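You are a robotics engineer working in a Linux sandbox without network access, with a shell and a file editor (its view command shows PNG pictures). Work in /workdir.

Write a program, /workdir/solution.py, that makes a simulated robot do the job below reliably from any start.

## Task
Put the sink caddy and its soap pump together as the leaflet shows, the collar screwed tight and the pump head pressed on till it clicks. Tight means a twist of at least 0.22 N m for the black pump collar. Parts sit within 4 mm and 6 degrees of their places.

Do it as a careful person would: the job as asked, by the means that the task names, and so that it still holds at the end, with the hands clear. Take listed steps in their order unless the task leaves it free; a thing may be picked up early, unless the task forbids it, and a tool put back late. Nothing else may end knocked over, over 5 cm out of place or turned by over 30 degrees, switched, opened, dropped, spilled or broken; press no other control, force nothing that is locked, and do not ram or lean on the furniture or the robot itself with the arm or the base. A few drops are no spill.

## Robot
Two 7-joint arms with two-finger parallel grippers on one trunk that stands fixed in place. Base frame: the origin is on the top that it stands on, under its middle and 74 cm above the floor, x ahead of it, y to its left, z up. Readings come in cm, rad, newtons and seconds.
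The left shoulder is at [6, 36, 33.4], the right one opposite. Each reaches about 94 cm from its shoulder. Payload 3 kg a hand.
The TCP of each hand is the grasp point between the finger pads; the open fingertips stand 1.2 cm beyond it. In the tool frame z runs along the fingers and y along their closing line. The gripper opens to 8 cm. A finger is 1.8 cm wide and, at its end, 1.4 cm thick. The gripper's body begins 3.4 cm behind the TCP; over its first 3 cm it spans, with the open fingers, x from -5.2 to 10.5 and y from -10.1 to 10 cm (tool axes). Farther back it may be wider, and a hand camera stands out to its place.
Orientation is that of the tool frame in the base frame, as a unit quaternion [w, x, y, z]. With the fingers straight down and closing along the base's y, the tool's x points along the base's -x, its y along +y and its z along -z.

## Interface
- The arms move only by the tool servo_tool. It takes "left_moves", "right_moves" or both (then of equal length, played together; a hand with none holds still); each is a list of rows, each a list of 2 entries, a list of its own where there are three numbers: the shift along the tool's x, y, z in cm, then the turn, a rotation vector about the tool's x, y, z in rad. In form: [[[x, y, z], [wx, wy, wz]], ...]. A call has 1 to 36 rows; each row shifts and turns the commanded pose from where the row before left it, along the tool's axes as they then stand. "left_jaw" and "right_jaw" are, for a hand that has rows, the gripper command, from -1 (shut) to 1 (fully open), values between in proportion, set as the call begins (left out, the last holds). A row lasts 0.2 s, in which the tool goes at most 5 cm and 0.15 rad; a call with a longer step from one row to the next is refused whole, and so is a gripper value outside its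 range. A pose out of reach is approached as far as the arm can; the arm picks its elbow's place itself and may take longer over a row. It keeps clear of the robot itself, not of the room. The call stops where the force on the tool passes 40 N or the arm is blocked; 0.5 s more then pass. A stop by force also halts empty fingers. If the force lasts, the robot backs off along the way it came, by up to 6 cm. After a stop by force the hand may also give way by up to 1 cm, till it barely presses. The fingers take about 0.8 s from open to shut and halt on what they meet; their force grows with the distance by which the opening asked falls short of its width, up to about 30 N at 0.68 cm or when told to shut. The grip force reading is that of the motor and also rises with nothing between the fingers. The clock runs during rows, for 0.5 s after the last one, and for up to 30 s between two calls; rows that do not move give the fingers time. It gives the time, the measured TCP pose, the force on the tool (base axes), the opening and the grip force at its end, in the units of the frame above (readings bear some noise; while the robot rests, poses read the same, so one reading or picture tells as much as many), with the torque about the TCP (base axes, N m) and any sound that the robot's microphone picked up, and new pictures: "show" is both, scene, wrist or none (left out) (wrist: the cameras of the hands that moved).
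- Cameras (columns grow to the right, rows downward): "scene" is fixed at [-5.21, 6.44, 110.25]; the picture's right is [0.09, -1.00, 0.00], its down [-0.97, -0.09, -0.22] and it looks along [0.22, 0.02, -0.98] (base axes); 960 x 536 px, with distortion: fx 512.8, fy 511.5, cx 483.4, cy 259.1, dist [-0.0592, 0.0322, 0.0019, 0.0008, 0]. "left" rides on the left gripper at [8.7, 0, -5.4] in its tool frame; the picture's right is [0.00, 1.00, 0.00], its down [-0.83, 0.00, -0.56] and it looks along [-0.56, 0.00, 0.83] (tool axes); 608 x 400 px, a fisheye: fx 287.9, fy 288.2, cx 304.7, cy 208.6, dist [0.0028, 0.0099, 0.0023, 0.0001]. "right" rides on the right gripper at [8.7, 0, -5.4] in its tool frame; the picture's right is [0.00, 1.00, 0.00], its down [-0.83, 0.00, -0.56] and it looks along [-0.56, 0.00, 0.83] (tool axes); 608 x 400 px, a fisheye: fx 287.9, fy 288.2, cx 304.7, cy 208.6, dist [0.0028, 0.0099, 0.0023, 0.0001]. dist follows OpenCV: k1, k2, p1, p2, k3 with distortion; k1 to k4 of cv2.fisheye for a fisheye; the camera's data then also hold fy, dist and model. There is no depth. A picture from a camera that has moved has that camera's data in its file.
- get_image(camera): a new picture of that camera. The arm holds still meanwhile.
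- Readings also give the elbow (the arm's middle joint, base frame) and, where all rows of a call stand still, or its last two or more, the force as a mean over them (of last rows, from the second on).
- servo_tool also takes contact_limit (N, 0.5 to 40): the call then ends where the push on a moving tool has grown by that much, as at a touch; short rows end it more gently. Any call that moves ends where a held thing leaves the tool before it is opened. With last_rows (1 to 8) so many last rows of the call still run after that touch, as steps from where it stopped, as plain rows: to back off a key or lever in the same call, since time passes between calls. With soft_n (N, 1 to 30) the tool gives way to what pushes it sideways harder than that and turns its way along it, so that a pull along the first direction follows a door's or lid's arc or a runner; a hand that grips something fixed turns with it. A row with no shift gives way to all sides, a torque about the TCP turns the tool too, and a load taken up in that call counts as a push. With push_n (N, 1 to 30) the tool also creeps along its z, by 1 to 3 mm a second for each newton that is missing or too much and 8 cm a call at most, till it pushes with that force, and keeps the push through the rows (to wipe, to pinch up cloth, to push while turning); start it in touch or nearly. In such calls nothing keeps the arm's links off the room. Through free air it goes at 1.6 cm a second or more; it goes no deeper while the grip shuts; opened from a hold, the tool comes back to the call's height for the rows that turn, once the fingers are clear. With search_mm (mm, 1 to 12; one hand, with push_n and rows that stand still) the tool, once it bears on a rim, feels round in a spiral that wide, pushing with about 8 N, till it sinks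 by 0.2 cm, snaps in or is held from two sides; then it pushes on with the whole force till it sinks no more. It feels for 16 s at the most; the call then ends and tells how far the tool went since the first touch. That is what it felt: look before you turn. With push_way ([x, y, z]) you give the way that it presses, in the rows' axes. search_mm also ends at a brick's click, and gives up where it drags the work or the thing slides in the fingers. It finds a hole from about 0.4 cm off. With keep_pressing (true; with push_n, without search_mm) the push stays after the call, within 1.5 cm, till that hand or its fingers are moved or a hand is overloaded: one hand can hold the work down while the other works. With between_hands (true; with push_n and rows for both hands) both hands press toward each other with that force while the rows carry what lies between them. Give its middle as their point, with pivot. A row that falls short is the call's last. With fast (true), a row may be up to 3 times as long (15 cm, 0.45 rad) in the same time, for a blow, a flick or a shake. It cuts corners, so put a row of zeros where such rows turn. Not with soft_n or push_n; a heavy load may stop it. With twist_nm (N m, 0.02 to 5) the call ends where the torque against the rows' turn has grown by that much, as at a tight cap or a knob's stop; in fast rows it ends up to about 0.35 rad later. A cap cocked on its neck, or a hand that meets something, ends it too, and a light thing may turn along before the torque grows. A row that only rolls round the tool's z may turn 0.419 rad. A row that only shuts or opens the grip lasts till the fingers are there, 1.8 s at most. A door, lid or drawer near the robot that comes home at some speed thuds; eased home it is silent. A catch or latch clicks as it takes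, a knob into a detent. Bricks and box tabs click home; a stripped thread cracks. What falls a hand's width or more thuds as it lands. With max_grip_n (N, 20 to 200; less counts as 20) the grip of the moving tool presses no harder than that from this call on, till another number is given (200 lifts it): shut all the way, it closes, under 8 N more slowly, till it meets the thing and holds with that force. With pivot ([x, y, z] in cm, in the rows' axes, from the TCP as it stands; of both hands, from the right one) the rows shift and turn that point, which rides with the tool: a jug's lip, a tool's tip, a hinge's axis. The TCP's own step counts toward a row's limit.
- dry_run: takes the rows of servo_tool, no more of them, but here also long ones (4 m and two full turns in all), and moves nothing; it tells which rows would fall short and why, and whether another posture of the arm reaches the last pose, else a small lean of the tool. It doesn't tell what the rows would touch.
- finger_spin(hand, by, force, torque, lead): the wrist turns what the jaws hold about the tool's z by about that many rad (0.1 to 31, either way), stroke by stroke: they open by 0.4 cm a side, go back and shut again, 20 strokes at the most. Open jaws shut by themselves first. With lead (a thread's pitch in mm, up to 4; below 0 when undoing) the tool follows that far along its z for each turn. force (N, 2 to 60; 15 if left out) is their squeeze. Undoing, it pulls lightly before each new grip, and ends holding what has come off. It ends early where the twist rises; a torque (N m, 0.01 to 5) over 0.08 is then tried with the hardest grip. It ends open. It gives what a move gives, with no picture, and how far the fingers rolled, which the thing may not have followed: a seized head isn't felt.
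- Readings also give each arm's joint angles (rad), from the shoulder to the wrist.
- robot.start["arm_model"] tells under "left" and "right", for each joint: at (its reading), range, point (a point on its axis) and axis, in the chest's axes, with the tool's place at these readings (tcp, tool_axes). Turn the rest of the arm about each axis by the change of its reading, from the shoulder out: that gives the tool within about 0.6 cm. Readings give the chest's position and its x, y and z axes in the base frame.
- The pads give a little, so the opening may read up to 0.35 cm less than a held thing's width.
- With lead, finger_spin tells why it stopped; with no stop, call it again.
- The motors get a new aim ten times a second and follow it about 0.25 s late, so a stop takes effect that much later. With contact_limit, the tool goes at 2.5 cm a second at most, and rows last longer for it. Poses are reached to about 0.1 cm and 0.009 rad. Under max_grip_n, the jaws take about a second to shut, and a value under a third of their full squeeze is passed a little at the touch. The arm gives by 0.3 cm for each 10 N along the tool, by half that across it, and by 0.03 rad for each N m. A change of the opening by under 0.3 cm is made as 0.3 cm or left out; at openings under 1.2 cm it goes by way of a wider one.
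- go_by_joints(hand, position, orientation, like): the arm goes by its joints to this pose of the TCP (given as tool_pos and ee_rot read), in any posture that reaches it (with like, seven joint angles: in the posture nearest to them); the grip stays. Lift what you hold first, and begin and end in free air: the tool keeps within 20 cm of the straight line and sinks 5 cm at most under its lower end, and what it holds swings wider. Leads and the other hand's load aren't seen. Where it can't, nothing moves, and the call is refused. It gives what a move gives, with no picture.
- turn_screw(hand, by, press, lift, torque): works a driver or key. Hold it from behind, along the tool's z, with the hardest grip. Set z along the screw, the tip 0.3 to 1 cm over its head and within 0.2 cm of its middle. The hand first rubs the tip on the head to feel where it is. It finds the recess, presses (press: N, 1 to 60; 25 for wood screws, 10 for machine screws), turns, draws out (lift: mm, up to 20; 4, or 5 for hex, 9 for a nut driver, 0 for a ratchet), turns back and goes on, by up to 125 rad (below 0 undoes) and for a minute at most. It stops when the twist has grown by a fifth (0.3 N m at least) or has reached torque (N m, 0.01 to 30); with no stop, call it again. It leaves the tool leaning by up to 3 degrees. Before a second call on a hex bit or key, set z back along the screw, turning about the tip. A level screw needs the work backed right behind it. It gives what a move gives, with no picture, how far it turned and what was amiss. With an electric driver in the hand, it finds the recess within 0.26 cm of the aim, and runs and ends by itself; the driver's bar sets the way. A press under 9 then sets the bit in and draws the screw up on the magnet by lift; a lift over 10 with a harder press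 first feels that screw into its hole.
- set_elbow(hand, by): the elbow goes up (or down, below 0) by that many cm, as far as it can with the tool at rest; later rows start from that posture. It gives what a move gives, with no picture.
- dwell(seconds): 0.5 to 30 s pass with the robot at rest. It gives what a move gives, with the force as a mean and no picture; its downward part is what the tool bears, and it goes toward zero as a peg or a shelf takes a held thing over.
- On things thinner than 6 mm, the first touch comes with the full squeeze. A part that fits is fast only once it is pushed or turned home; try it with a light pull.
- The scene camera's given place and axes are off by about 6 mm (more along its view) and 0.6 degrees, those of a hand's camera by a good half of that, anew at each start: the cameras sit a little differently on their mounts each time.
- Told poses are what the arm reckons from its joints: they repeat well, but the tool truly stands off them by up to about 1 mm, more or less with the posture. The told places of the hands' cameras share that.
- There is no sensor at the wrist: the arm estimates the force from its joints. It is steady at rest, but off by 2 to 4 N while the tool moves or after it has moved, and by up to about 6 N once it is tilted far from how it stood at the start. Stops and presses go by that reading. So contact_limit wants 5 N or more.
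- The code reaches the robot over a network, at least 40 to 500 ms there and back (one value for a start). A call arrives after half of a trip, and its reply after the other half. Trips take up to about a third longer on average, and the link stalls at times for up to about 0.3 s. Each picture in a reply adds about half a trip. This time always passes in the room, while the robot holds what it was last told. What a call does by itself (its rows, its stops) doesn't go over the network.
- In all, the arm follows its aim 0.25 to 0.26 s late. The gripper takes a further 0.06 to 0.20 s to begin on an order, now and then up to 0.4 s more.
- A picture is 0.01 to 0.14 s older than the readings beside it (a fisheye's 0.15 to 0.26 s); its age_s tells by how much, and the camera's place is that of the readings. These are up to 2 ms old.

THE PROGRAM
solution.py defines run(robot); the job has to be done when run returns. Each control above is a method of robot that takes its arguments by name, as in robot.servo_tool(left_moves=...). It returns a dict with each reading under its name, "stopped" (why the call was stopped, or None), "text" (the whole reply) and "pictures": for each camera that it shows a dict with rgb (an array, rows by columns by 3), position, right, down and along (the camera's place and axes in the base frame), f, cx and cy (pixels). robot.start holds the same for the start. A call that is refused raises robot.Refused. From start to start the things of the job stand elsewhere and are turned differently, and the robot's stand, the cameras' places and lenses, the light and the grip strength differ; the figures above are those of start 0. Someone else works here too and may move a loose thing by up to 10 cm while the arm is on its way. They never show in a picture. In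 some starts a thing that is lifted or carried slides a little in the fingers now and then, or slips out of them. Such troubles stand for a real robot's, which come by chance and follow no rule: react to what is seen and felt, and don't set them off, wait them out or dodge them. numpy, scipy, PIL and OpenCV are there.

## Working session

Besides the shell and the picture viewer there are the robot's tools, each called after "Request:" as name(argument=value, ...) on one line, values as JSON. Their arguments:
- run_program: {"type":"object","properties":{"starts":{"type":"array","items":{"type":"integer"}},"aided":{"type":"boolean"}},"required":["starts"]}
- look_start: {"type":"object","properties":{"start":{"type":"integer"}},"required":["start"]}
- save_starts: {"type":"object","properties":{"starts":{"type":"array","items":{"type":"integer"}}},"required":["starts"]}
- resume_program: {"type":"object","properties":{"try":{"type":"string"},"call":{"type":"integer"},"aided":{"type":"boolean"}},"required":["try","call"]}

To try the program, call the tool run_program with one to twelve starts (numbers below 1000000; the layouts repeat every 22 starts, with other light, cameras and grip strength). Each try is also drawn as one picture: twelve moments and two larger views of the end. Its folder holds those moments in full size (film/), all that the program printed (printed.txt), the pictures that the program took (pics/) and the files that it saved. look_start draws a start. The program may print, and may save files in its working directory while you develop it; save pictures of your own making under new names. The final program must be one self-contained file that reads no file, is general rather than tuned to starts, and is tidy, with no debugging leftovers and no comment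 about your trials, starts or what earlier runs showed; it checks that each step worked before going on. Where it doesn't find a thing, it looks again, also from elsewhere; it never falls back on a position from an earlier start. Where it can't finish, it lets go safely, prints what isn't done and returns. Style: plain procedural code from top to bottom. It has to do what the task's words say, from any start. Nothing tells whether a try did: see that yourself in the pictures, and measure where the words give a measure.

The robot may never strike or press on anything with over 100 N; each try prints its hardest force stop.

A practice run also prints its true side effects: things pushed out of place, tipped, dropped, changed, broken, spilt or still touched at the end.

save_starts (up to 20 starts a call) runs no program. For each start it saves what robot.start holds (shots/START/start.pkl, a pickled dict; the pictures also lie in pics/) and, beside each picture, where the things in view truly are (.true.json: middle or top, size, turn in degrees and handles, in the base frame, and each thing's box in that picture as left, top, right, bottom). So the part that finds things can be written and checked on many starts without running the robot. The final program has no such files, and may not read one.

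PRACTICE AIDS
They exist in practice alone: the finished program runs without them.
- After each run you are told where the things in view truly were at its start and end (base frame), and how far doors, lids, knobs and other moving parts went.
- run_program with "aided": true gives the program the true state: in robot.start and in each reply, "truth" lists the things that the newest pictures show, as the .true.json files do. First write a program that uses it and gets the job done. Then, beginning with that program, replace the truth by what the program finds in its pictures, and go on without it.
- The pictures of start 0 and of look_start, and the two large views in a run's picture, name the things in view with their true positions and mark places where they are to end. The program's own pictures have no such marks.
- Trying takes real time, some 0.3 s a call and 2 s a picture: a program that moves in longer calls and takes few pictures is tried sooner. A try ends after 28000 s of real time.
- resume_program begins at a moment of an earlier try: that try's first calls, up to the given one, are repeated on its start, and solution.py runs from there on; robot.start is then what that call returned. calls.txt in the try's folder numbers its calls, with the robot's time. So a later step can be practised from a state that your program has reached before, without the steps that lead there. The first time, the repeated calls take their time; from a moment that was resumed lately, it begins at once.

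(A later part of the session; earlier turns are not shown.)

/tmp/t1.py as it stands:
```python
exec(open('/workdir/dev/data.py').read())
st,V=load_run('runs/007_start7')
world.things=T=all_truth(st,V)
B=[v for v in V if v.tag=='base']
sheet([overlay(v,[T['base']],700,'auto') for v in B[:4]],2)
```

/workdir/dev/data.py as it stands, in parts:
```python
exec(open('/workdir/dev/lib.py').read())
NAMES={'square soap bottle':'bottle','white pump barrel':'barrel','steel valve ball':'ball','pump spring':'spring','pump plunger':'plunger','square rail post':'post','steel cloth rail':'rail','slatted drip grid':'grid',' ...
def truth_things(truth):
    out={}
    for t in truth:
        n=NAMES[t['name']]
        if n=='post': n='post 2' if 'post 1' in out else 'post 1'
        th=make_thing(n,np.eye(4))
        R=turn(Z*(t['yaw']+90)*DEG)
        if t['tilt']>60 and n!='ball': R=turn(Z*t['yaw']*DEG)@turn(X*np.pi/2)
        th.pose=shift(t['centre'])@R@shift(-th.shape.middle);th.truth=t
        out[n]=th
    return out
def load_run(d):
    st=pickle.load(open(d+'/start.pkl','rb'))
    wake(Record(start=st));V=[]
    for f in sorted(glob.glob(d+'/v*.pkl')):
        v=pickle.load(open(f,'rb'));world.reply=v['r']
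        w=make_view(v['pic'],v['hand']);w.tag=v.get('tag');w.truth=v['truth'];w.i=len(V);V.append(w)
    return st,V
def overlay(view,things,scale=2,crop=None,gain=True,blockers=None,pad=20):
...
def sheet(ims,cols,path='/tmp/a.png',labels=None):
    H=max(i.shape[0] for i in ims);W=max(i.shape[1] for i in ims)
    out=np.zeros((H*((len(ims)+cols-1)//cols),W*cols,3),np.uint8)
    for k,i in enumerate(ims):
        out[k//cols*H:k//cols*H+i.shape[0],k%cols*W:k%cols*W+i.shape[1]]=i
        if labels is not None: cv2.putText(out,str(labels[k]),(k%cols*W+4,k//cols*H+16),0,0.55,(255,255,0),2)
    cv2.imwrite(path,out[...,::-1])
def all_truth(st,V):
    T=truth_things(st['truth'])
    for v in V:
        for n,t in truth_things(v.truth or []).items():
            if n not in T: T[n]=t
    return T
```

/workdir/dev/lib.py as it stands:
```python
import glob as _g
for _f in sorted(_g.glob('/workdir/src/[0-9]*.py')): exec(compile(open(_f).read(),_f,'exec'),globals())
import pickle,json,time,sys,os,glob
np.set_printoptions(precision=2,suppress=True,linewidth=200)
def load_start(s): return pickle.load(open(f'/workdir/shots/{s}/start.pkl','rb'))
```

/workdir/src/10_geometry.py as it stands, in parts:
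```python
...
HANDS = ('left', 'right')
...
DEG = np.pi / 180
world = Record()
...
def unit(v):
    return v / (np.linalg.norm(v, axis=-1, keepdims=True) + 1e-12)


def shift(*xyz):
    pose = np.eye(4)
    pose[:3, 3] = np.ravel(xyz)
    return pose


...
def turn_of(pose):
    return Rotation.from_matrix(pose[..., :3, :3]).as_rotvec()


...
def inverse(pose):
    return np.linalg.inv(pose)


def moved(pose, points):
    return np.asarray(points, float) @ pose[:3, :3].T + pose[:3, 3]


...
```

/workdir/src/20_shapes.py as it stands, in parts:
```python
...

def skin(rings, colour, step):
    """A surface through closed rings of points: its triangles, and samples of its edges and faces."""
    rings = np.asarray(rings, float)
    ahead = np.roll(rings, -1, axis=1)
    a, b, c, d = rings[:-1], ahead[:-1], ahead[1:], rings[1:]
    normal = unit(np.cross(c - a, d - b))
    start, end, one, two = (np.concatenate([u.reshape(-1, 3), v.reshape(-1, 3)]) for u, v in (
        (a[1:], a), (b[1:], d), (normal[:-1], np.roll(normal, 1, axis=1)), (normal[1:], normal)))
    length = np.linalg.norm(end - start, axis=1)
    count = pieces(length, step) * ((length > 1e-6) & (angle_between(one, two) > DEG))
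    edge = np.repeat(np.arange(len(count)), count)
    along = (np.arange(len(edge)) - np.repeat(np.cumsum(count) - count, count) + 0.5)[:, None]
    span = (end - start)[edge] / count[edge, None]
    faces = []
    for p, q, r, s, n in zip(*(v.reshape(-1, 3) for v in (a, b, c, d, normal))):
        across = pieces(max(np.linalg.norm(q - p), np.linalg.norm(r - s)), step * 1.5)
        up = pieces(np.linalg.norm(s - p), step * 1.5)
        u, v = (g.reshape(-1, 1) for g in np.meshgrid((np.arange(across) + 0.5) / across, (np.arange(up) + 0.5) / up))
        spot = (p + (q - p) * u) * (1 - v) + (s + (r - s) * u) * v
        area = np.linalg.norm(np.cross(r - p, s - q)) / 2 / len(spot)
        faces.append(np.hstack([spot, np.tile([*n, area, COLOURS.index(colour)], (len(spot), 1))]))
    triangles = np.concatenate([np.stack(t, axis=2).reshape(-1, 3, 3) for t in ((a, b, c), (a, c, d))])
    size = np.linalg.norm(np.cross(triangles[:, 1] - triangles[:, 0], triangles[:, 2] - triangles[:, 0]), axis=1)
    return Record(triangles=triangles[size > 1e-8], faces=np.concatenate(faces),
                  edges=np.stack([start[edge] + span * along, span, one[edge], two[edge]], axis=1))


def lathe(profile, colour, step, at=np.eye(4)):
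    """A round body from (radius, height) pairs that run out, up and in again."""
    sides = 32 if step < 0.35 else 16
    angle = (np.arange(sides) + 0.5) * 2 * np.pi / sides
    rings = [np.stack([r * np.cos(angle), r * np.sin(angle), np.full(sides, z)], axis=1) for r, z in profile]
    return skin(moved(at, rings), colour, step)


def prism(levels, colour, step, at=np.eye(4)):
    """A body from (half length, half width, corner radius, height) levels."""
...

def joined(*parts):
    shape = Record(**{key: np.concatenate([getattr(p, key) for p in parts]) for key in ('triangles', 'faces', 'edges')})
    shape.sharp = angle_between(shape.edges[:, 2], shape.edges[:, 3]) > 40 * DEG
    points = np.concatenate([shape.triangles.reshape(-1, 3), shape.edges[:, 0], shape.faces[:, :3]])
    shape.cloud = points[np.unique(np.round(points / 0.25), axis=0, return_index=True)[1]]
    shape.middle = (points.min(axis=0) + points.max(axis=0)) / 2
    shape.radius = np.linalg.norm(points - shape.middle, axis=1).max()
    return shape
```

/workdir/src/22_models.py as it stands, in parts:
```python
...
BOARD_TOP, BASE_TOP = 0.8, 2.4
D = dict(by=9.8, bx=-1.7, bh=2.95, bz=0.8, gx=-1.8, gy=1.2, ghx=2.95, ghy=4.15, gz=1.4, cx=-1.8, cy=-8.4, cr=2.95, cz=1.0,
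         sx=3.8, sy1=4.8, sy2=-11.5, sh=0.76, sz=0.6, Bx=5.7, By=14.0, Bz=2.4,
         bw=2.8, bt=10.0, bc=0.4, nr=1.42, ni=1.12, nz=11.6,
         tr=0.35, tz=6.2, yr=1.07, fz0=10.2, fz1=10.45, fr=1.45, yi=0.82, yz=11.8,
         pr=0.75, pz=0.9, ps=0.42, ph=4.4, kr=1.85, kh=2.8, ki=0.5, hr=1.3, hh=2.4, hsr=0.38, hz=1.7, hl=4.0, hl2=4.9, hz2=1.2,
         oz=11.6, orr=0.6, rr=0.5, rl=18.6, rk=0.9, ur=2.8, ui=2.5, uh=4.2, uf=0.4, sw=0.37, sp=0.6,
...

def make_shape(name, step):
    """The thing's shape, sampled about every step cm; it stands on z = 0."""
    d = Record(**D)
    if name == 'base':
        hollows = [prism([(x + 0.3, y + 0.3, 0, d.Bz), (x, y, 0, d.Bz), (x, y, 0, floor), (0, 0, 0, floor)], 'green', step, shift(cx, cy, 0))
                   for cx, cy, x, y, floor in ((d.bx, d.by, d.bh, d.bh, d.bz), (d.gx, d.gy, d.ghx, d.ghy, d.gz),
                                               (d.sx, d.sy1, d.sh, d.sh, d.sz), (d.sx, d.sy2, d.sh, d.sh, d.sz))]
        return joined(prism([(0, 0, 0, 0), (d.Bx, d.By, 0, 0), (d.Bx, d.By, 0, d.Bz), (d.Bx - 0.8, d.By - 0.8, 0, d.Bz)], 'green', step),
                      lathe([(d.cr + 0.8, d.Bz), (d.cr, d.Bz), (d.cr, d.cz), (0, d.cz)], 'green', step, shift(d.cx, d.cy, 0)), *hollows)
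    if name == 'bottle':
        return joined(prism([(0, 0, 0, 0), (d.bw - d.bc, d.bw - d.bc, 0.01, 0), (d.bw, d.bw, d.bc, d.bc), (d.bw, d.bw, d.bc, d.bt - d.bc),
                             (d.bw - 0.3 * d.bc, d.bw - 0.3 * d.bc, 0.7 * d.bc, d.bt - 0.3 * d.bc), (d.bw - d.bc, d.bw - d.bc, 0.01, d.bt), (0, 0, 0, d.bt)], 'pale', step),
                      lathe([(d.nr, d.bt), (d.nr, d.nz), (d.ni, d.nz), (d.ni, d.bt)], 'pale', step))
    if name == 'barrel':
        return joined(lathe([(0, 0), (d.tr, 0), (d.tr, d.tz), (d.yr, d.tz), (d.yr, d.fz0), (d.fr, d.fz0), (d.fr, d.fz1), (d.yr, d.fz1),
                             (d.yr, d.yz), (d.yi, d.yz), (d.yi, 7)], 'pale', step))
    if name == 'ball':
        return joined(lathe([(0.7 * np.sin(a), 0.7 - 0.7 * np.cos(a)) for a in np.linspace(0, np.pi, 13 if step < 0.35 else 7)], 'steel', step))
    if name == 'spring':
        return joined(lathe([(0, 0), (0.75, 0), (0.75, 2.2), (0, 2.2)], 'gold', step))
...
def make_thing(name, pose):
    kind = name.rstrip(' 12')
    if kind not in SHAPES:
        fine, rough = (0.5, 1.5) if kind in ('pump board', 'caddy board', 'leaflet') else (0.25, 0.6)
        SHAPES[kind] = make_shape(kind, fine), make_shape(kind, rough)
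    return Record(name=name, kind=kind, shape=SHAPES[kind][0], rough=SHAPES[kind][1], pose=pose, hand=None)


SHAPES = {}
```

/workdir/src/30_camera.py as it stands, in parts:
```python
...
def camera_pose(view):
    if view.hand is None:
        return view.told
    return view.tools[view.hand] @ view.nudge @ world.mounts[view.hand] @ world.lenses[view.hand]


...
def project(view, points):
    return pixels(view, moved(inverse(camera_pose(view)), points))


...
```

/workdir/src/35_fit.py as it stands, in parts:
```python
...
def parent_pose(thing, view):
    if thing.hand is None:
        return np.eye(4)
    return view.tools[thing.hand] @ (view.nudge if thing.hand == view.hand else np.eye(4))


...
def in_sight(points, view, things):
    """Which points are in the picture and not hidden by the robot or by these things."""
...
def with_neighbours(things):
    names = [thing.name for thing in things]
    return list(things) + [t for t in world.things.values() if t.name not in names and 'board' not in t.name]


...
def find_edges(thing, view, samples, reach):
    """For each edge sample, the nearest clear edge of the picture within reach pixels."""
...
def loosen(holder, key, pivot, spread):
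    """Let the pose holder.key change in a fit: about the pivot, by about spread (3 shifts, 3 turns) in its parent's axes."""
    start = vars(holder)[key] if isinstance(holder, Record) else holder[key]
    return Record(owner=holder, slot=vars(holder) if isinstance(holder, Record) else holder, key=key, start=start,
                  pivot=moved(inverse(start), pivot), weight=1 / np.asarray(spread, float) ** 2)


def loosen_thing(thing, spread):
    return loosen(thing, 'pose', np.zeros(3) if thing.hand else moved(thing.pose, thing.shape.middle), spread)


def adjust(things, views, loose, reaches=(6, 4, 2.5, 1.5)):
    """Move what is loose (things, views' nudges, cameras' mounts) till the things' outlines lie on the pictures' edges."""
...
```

View /tmp/a.png

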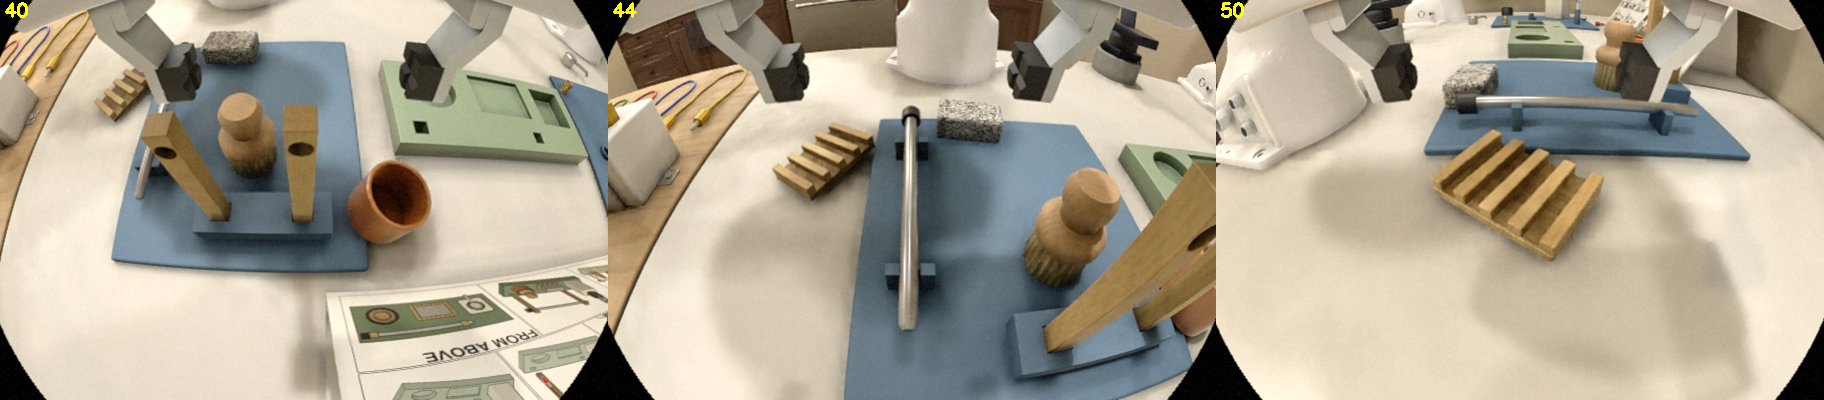

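```bash
cd /workdir && sed -i "s/        n=NAMES\[t\['name'\]\]/        n=NAMES.get(t['name'])\n        if n is None: continue/" dev/data.py && python - <<'E'
exec(open('/workdir/dev/data.py').read())
seen={}
for f in sorted(glob.glob('runs/00[57]*/v*.pkl')):
    v=pickle.load(open(f,'rb'))
    for t in v.get('truth') or []:
        if t['name'] not in NAMES: seen[(f.split('/')[1],t['name'])]=t
for k,t in seen.items(): print(k,t['centre'],t['size'],t['foot_top_z'])
E
python /tmp/t1.py && echo ok
```

```text
('007_start13', 'yellow tube plug') [19.7, -71.2, 0.8] [1.6, 1.6, 4.9] [0.0, 1.6]
('007_start16', 'yellow tube plug') [19.7, -66.2, 0.8] [1.6, 1.6, 4.9] [0.0, 1.6]
okTraceback (most recent call last):
  File "<stdin>", line 7, in <module>
KeyError: 'size'
```

View /tmp/a.png

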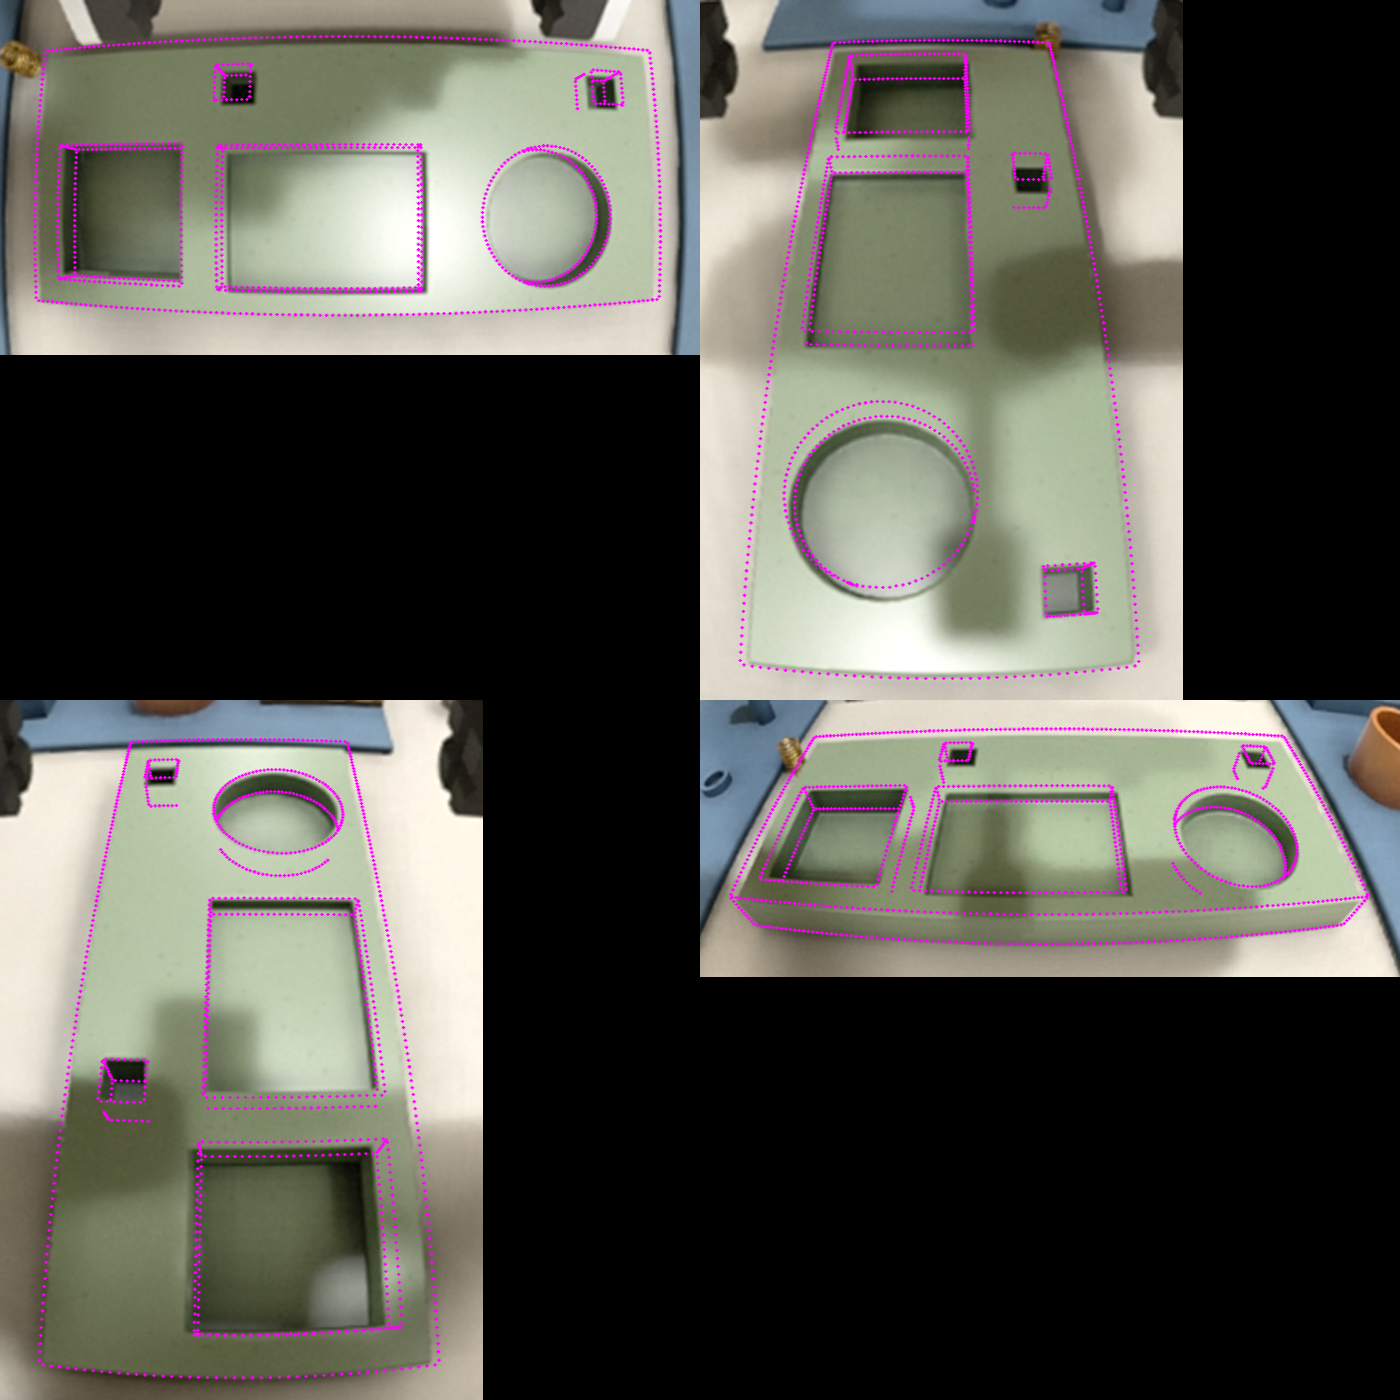

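```bash
cd /workdir && python - <<'E'
s=open('src/20_shapes.py').read()
s=s.replace('''def joined(*parts):''','''def lid(x, y, z, holes, colour, step):
    """A level face, without edges, that leaves out the holes (middle x, middle y, half length, half width)."""
    cuts = [np.unique([-half, half] + [hole[k] + side * hole[k + 2] for hole in holes for side in (-1, 1)]) for k, half in enumerate((x, y))]
    strips = []
    for near, far in zip(cuts[1], cuts[1][1:]):
        ends = sorted([-x, x] + [hole[0] + side * hole[2] for hole in holes for side in (-1, 1) if abs((near + far) / 2 - hole[1]) < hole[3]])
        strips += [skin([[[a, near, z], [b, near, z]], [[a, far, z], [b, far, z]]], colour, step, False) for a, b in zip(ends[::2], ends[1::2])]
    return strips


def joined(*parts):''')
s=s.replace('''def skin(rings, colour, step):
    """A surface through closed rings of points: its triangles, and samples of its edges and faces."""
    rings = np.asarray(rings, float)
    ahead = np.roll(rings, -1, axis=1)
''','''def skin(rings, colour, step, closed=True):
    """A surface through rings of points: its triangles, and samples of its edges and faces."""
    rings = np.asarray(rings, float)
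    rings, ahead = (rings, np.roll(rings, -1, axis=1)) if closed else (rings[:, :-1], rings[:, 1:])
''')
open('src/20_shapes.py','w').write(s)
s=open('src/22_models.py').read()
a=s.index("    if name == 'base':");b=s.index("    if name == 'bottle':")
s=s[:a]+'''    if name == 'base':
        holes = [(d.bx, d.by, d.bh, d.bh, d.bz), (d.gx, d.gy, d.ghx, d.ghy, d.gz),
                 (d.sx, d.sy1, d.sh, d.sh, d.sz), (d.sx, d.sy2, d.sh, d.sh, d.sz)]
        hollows = [prism([(x + 0.01, y + 0.01, 0, d.Bz), (x, y, 0, d.Bz), (x, y, 0, floor), (0, 0, 0, floor)], 'green', step, shift(cx, cy, 0))
                   for cx, cy, x, y, floor in holes]
        return joined(prism([(0, 0, 0, 0), (d.Bx, d.By, 0, 0), (d.Bx, d.By, 0, d.Bz), (d.Bx - 0.01, d.By - 0.01, 0, d.Bz)], 'green', step),
                      lathe([(d.cr * 1.42, d.Bz), (d.cr, d.Bz), (d.cr, d.cz), (0, d.cz)], 'green', step, shift(d.cx, d.cy, 0)), *hollows,
                      *lid(d.Bx, d.By, d.Bz, holes + [(d.cx, d.cy, d.cr, d.cr)], 'green', step))
'''+s[b:]
open('src/22_models.py','w').write(s)
E
cat > dev/measure.py <<'E'
exec(open('/workdir/dev/data.py').read())
def reshape(things):
    SHAPES.clear()
    for t in things:
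        n=make_thing(t.name,t.pose);t.shape,t.rough=n.shape,n.rough
def outline_idx(thing,view,things):
    pose=parent_pose(thing,view)@thing.pose
    place,span,one,two=np.swapaxes(thing.shape.edges,0,1)
    toward=unit(moved(inverse(pose),camera_pose(view)[:3,3])-place)
    first,second=np.sum(one*toward,axis=1)>0,np.sum(two*toward,axis=1)>0
    keep=np.flatnonzero((first!=second)|(thing.shape.sharp&first&second))
    lifted=place[keep]+0.12*toward[keep]+0.05*unit(one+two)[keep]
    return keep[in_sight(moved(pose,lifted),view,things)] if len(keep) else keep
def use(w):
    vars(world).clear();vars(world).update(w)
def measure(cases,keys,reaches=(6,4,3,2,1.5,1.5),prior=0.3,verbose=True):
    """cases: list of (worlddict, thing, views, loose)"""
    kind=cases[0][1].kind;D0={k:D[k] for k in keys}
    step_=0.5 if kind in('pump board','caddy board','leaflet') else 0.25
    for reach in reaches:
        for k in keys: D[k]+=1e-3*np.random.rand()
        reshape([c[1] for c in cases])
        E0=cases[0][1].shape.edges[:,0];dE=[]
        for k in keys:
            D[k]+=1e-5;e=make_shape(kind,step_).edges[:,0];D[k]-=1e-5
            dE.append((e-E0)/1e-5 if len(e)==len(E0) else E0*0)
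        dE=np.array(dE);n=len(keys)
        H=np.eye(n)/prior**2;g=-H@np.array([D[k]-D0[k] for k in keys]);res=[]
        for w,thing,views,loose in cases:
            use(w);adjust([thing],views,loose,(reach,))
            size=6*len(loose)
            M=np.zeros((size+n,size+n));M[:size,:size]=np.diag(np.concatenate([p.weight for p in loose]))
            pivots=[moved(p.slot[p.key],p.pivot) for p in loose]
            b=np.zeros(size+n)
            b[:size]=-M[:size,:size]@np.concatenate([[*(pv-moved(p.start,p.pivot)),*turn_of(p.slot[p.key]@inverse(p.start))] for p,pv in zip(loose,pivots)])
            for view in views:
                idx=outline_idx(thing,view,with_neighbours([thing]))
                if not len(idx): continue
                f=find_edges(thing,view,(thing.shape.edges[idx,0],thing.shape.edges[idx,1]),reach)
                slope=np.stack([np.sum((project(view,f.points+0.01*a)-f.spots)*f.normals,axis=1) for a in np.eye(3)],axis=1)/0.01
                rate=np.zeros((len(slope),size+n))
                for k,(p,pv) in enumerate(zip(loose,pivots)):
                    if p.owner is thing: parent,sign=parent_pose(thing,view),1
                    elif p.owner is view or (p.owner is world.mounts and p.key==view.hand): parent,sign=view.tools[view.hand],-1
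                    else: continue
                    lever=np.cross(f.points-moved(parent,pv),slope)
                    rate[:,6*k:6*k+6]=sign*np.hstack([slope@parent[:3,:3],lever@parent[:3,:3]])
                R=(parent_pose(thing,view)@thing.pose)[:3,:3]
                rate[:,size:]=np.einsum('kij,ij->ik',dE[:,idx],slope@R)
                tr=f.clear*f.length/4/(1+(f.offset/(0.5*reach))**2)**2/(0.5+0.25*reach)**2
                M+=(rate.T*tr)@rate;b+=(rate.T*tr)@f.offset;res.append(f.offset[f.clear>0.5])
            A=M[:size,:size];Bm=M[:size,size:]
            H+=M[size:,size:]-Bm.T@np.linalg.solve(A,Bm);g+=b[size:]-Bm.T@np.linalg.solve(A,b[:size])
        st=np.linalg.solve(H,g)
        for k,x in zip(keys,st): D[k]+=x*1.2
    reshape([c[1] for c in cases])
    sd=np.sqrt(np.diag(np.linalg.inv(H)))
    if verbose: print(kind,'med res %.2f'%np.median(np.abs(np.concatenate(res))),', '.join(f'{k}={D[k]:.3f}(±{s:.3f})' for k,s in zip(keys,sd)))
def save_D():
    import re
    s=open('/workdir/src/22_models.py').read()
    a=s.index('D = dict(');b=s.index('def make_shape')
    items=[f'{k}={round(float(v),3)}' for k,v in D.items()]
    s=s[:a]+'D = dict('+',\n         '.join(', '.join(items[i:i+12]) for i in range(0,len(items),12))+')\n\n\n'+s[b:]
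    open('/workdir/src/22_models.py','w').write(s)
def load_all(runs=(7,13,16)):
    out=[]
    for s in runs:
        vars(world).clear()
        st,V=load_run(f'/workdir/runs/007_start{s}');world.things=all_truth(st,V)
        f=f'/tmp/mounts{s}.pkl'
        if os.path.exists(f): world.mounts=pickle.load(open(f,'rb'))
        out.append((dict(vars(world)),V))
    return out
NUDGE=[0.04]*3+[0.001]*3
E
cat > /tmp/t2.py <<'E'
exec(open('/workdir/dev/measure.py').read())
R=load_all();cases=[]
for w,V in R:
    use(w);T=world.things;B=[v for v in V if v.tag=='base'];b=T['base']
    world.things={'base':b};w['things']=world.things
    loose=[loosen_thing(b,[1,1,0.05,0.001,0.001,0.02])]+[loosen(world.mounts,h,world.lenses[h][:3,3],[0.3]*3+[0.006]*3) for h in HANDS]+[loosen(v,'nudge',np.zeros(3),NUDGE) for v in B]
    cases.append((w,b,B,loose))
t=time.time()
measure(cases,'by bx bh bz gx gy ghx ghy gz cx cy cr cz sx sy1 sy2 sh sz Bx By'.split(),(8,6,6,4,4,3,3,2,2,1.5,1.5))
print(time.time()-t)
for (w,b,B,loose),s in zip(cases,(7,13,16)):
    use(w);print(b.pose[:3,3].round(3),turn_of(b.pose)/DEG,b.truth['centre'])
    for h in HANDS: print(h,(moved(world.mounts[h],world.lenses[h][:3,3])-world.lenses[h][:3,3]).round(3),turn_of(world.mounts[h])/DEG)
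    print(np.array([v.nudge[:3,3] for v in B]).T.round(2))
    pickle.dump(world.mounts,open(f'/tmp/mounts{s}.pkl','wb'))
save_D()
use(cases[0][0]);sheet([overlay(v,[cases[0][1]],700,'auto') for v in cases[0][2][:4]],2)
E
python /tmp/t2.py
```

```text
base med res 0.22 by=9.898(±0.025), bx=-1.424(±0.004), bh=2.911(±0.007), bz=0.715(±0.010), gx=-1.831(±0.005), gy=0.790(±0.005), ghx=2.951(±0.007), ghy=4.165(±0.010), gz=1.875(±0.007), cx=-1.821(±0.005), cy=-8.897(±0.022), cr=2.924(±0.007), cz=0.963(±0.010), sx=3.850(±0.010), sy1=4.555(±0.013), sy2=-11.626(±0.029), sh=0.738(±0.003), sz=0.316(±0.026), Bx=5.733(±0.014), By=14.136(±0.035)
39.411346673965454
[34.03  0.81 -0.07] [-0.03 -0.09 -0.11] [34.0, 0.8, 1.2]
left [ 0.15 -0.01 -0.58] [-0.04 -0.11  0.2 ]
right [-0.11  0.05  0.25] [-0.05 -0.3  -0.14]
[[ 0.02 -0.01 -0.02 -0.01  0.03 -0.01  0.03 -0.01  0.   -0.03  0.02 -0.02]
 [-0.03  0.02 -0.01  0.01  0.    0.01 -0.   -0.01  0.02  0.01 -0.01  0.  ]
 [-0.02 -0.01  0.   -0.   -0.03  0.05  0.04  0.03 -0.05 -0.02 -0.02  0.02]]
[34.02 -4.15 -0.1 ] [ 0.06 -0.09 -0.21] [34.0, -4.2, 1.2]
left [ 0.49  0.17 -0.68] [-0.14  0.25 -0.24]
right [ 0.52 -0.08 -0.06] [-0.19  0.2   0.18]
[[ 0.01 -0.04  0.02  0.01  0.01 -0.    0.07 -0.04 -0.02 -0.03  0.05 -0.02]
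 [ 0.    0.01 -0.   -0.01 -0.01  0.01 -0.05  0.01  0.03  0.01  0.02 -0.03]
 [-0.02  0.03 -0.03 -0.02 -0.04  0.06  0.08 -0.02 -0.04 -0.01 -0.02  0.02]]
[34.    0.79 -0.06] [-0.06 -0.06  0.1 ] [34.0, 0.8, 1.2]
left [-0.17 -0.16 -0.18] [-0.2   0.2   0.29]
right [ 0.46 -0.05 -0.25] [-0.32 -0.21 -0.01]
[[-0.01  0.05 -0.03  0.02 -0.01 -0.02  0.03 -0.06 -0.   -0.03  0.06  0.01]
 [ 0.03  0.   -0.02 -0.06  0.03  0.01  0.03 -0.03  0.02  0.   -0.04  0.02]
 [ 0.02 -0.05  0.01 -0.03 -0.01  0.05  0.01  0.   -0.   -0.03 -0.01  0.03]]
```

```bash
cd /workdir && sed -i "s/^measure(cases,'by.*/D['By']=14.0;D['Bx']=5.7\nmeasure(cases,'by bx bh bz gx gy ghx ghy gz cx cy cr cz sx sy1 sy2 sh sz Bx'.split(),(4,3,3,2,2,1.5,1.5))/" /tmp/t2.py && rm /tmp/mounts*.pkl && python /tmp/t2.py
```

```text
base med res 0.23 by=9.802(±0.004), bx=-1.413(±0.003), bh=2.885(±0.002), bz=0.731(±0.009), gx=-1.815(±0.002), gy=0.777(±0.004), ghx=2.924(±0.002), ghy=4.126(±0.002), gz=1.877(±0.006), cx=-1.804(±0.003), cy=-8.819(±0.004), cr=2.895(±0.002), cz=0.974(±0.009), sx=3.813(±0.004), sy1=4.507(±0.006), sy2=-11.521(±0.006), sh=0.730(±0.002), sz=0.333(±0.025), Bx=5.679(±0.002)
22.838078260421753
[34.03  0.81 -0.06] [-0.05 -0.09 -0.1 ] [34.0, 0.8, 1.2]
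left [ 0.05 -0.01 -0.42] [-0.04 -0.13  0.19]
right [-0.21  0.04  0.4 ] [-0.06 -0.31 -0.15]
[[ 0.02 -0.02 -0.02 -0.    0.02  0.01  0.02 -0.02 -0.   -0.02  0.02  0.  ]
 [-0.03  0.02 -0.    0.01  0.    0.01 -0.   -0.01  0.02  0.01 -0.01  0.  ]
 [-0.01  0.    0.01 -0.01 -0.02  0.03  0.05  0.04 -0.04 -0.03 -0.01 -0.  ]]
[34.03 -4.14 -0.09] [ 0.06 -0.08 -0.19] [34.0, -4.2, 1.2]
left [ 0.38  0.17 -0.55] [-0.14  0.3  -0.24]
right [ 0.41 -0.09  0.09] [-0.2   0.19  0.15]
[[-0.01  0.01  0.01  0.   -0.   -0.    0.07 -0.05 -0.02 -0.03  0.05 -0.01]
 [ 0.01  0.01 -0.   -0.   -0.02  0.01 -0.04  0.    0.03  0.02  0.01 -0.03]
 [ 0.   -0.03 -0.01 -0.01 -0.02  0.06  0.09 -0.02 -0.04 -0.01 -0.01 -0.  ]]
[34.    0.8  -0.05] [-0.07 -0.06  0.11] [34.0, 0.8, 1.2]
left [-0.27 -0.17 -0.03] [-0.21  0.19  0.27]
right [ 0.35 -0.05 -0.1 ] [-0.32 -0.22 -0.03]
[[-0.01  0.04 -0.03  0.02 -0.02 -0.    0.02 -0.06 -0.01 -0.03  0.06  0.02]
 [ 0.03 -0.   -0.02 -0.06  0.03  0.01  0.03 -0.03  0.02  0.01 -0.04  0.01]
 [ 0.03 -0.04  0.01 -0.04  0.    0.03  0.02  0.    0.   -0.03 -0.    0.  ]]
```

View /tmp/a.png

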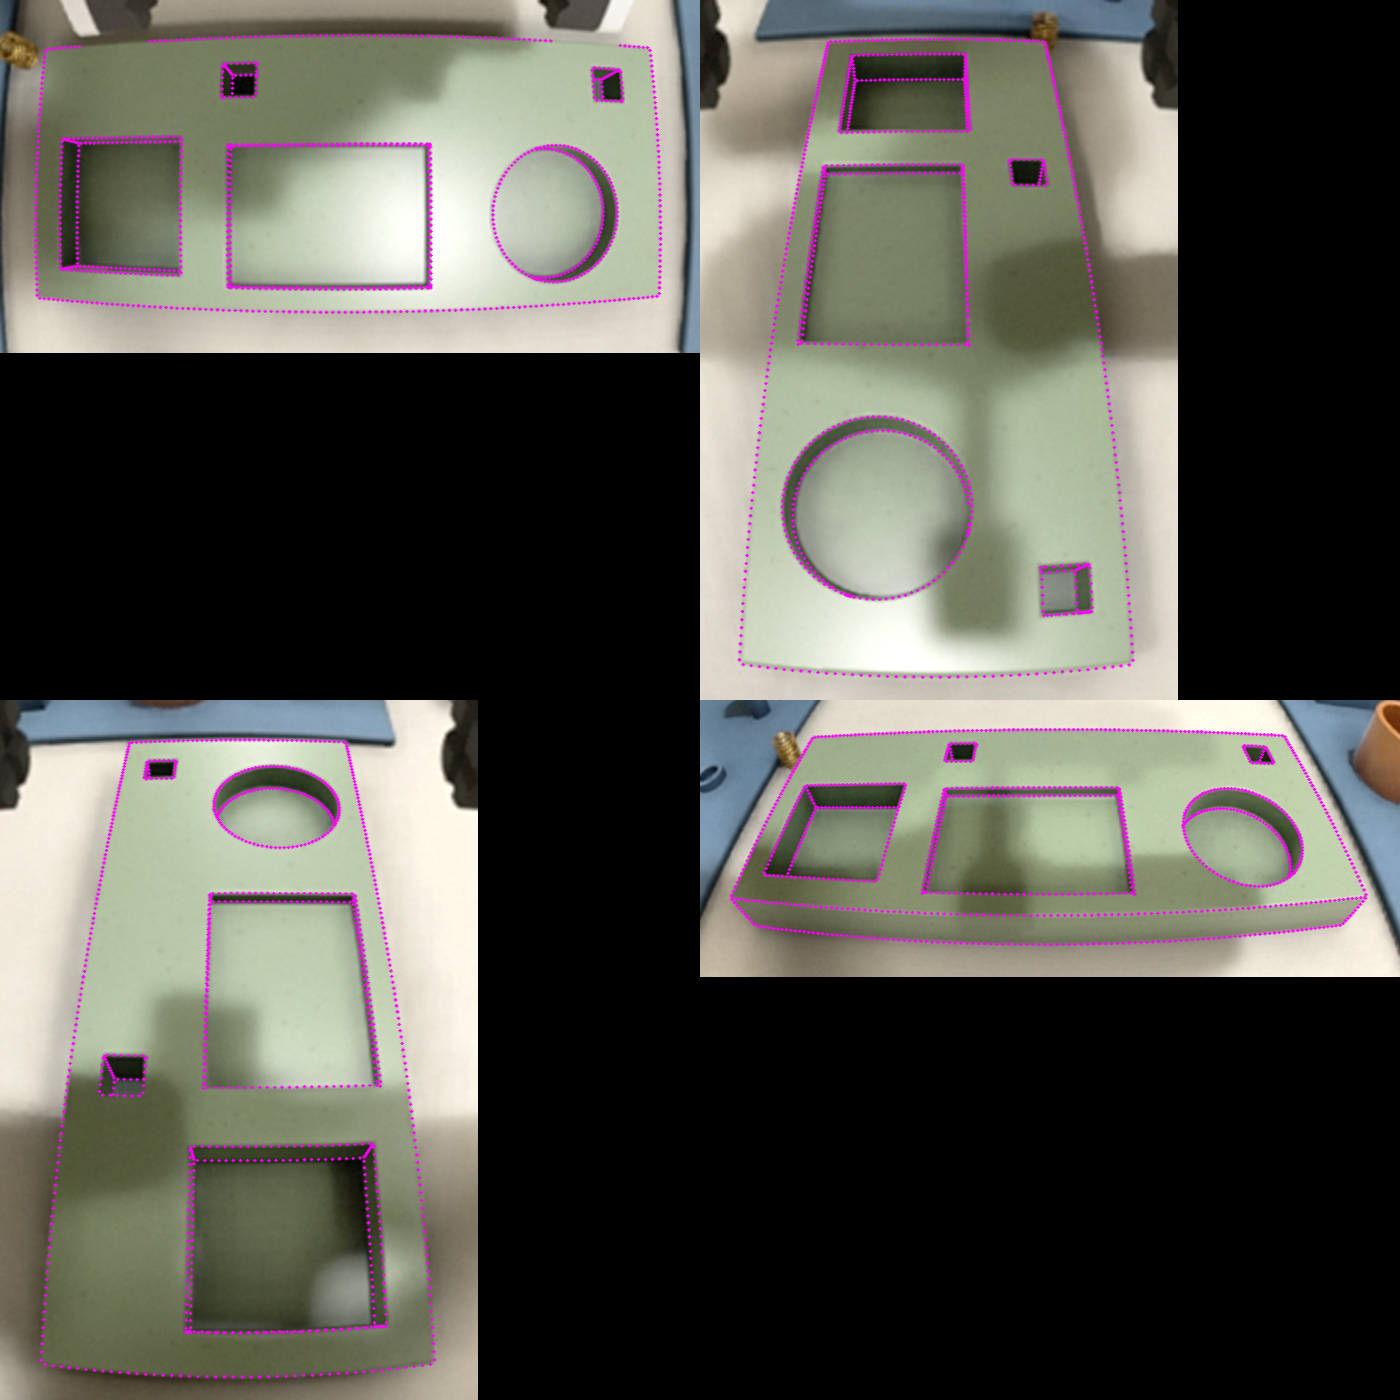

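```bash
cd /workdir && cat > dev/parts.py <<'E'
exec(open('/workdir/dev/measure.py').read())
R=load_all()
def cases_for(name,spread=[0.3,0.3,0.05,0.01,0.01,0.1],skip=()):
    out=[]
    for k,(w,V) in enumerate(R):
        use(w);t=world.things.get(name)
        if t is None or k in skip: continue
        B=[v for v in V if v.tag==name.replace('post 2','post 1')]
        if not B: continue
        sp=spread if t.truth['tilt']==0 else [0.3,0.3,0.1,0.1,0.1,0.1]
        out.append((w,t,B,[loosen_thing(t,sp)]+[loosen(v,'nudge',np.zeros(3),NUDGE) for v in B]))
    return out
def show(cases,picks,size=380,dots=True,pad=10):
    ims=[]
    for c,i in picks:
        w,t,B,_=cases[c];use(w)
        if i>=len(B): continue
        if dots: ims.append(overlay(B[i],[t],size,'auto',pad=pad))
        else:
            p=project(B[i],moved(t.pose,t.shape.cloud));lo=np.maximum(p.min(0)-pad,0).astype(int);hi=(p.max(0)+pad).astype(int)
            ims.append(overlay(B[i],[],size,(lo[0],lo[1],hi[0]-lo[0],hi[1]-lo[1])))
    return ims
E
cat > /tmp/t3.py <<'E'
exec(open('/workdir/dev/parts.py').read())
ims=[]
for n in ('bottle','barrel'):
    C=cases_for(n)
    for w,t,B,l in C: use(w);adjust([t],B,l);print(n,moved(t.pose,t.shape.middle),t.truth['centre'],t.truth['tilt'])
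    ims+=show(C,[(0,0),(1,1)],520,False)+show(C,[(0,0),(1,1)],520)
sheet(ims,4)
E
python /tmp/t3.py
```

```text
bottle [40.92 34.13  6.55] [40.9, 34.1, 6.6] 0
bottle [41.53 28.75  6.54] [41.5, 28.7, 6.6] 0
bottle [59.68 29.08  2.68] [59.5, 29.3, 2.8] 90
barrel [45.31 22.61  6.68] [45.3, 22.6, 6.7] 0
barrel [45.32 17.65  6.69] [45.3, 17.6, 6.7] 0
barrel [45.3  22.59  6.68] [45.3, 22.6, 6.7] 0
```

View /tmp/a.png

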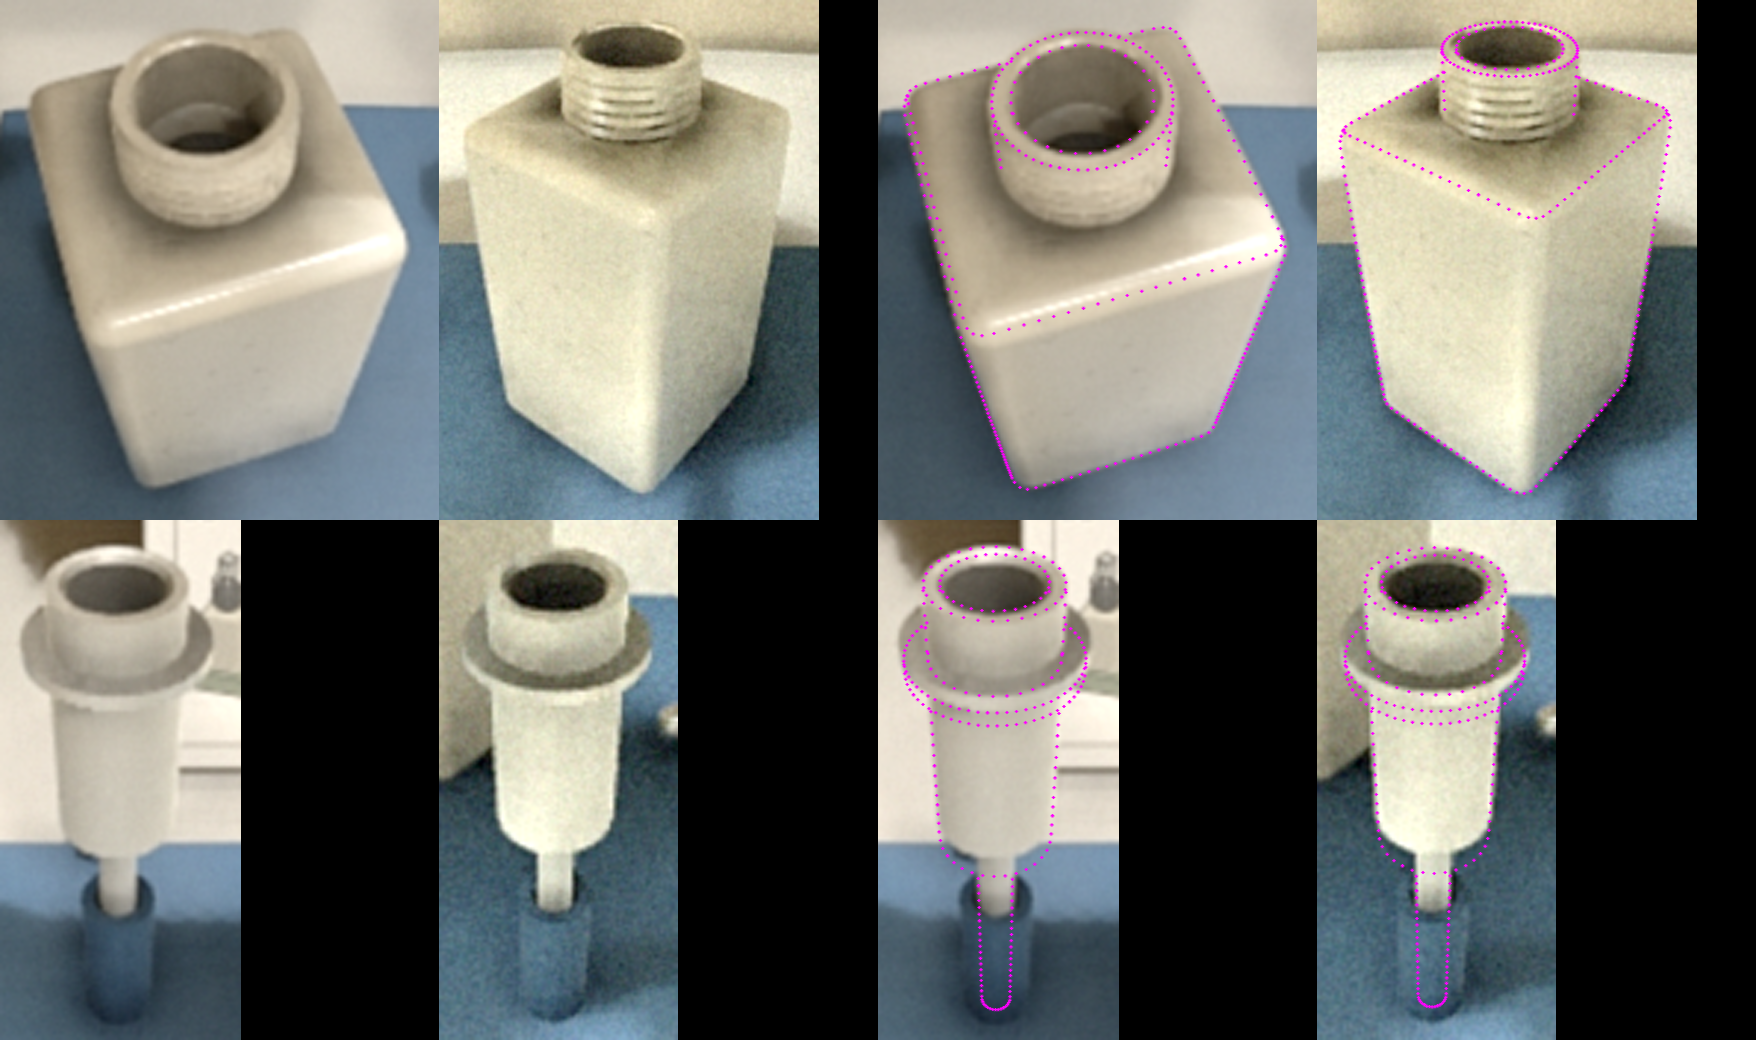

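```bash
cd /workdir && cat > /tmp/t3.py <<'E'
exec(open('/workdir/dev/parts.py').read())
ims=[]
for n in ('ball','spring','plunger','collar','head'):
    C=cases_for(n)
    for w,t,B,l in C: use(w);print(n,t.truth['centre'],t.truth['tilt'],t.truth['yaw'],t.truth['foot_top_z'],len(B))
    ims+=show(C,[(0,0),(0,1),(2,1)],290,False,6)+show(C,[(0,0),(0,1),(2,1)],290,pad=6)
sheet(ims,6)
E
python /tmp/t3.py
```

```text
ball [50.2, 23.0, 1.5] 0 168.0 [0.8, 2.2] 4
ball [49.3, 27.1, 1.5] 0 38.0 [0.8, 2.2] 4
ball [45.9, 29.2, 1.5] 0 -28.0 [0.8, 2.2] 4
spring [40.1, 17.3, 1.1] 0 179.0 [0.0, 2.2] 3
spring [26.6, 14.1, 1.9] 0 113.0 [0.8, 3.0] 4
spring [47.3, 17.0, 1.1] 0 -166.0 [0.0, 2.2] 3
plunger [34.3, 39.9, 3.0] 0 79.0 [0.8, 5.2] 3
plunger [54.1, 23.1, 0.6] 95 -90.0 [-0.6, 1.8] 4
plunger [45.2, 44.5, 0.6] 95 20.0 [-0.4, 1.7] 4
collar [20.1, 28.2, 1.4] 0 113.0 [0.0, 2.8] 2
collar [26.3, 37.6, 1.9] 16 -173.0 [0.0, 3.8] 2
collar [32.0, 40.8, 2.2] 0 134.0 [0.8, 3.6] 4
head [25.9, 43.5, 1.2] 0 -2.0 [0.0, 2.4] 3
head [18.6, 24.0, 1.2] 0 133.0 [0.0, 2.4] 3
head [19.7, 28.4, 1.2] 0 -55.0 [0.0, 2.4] 1
```

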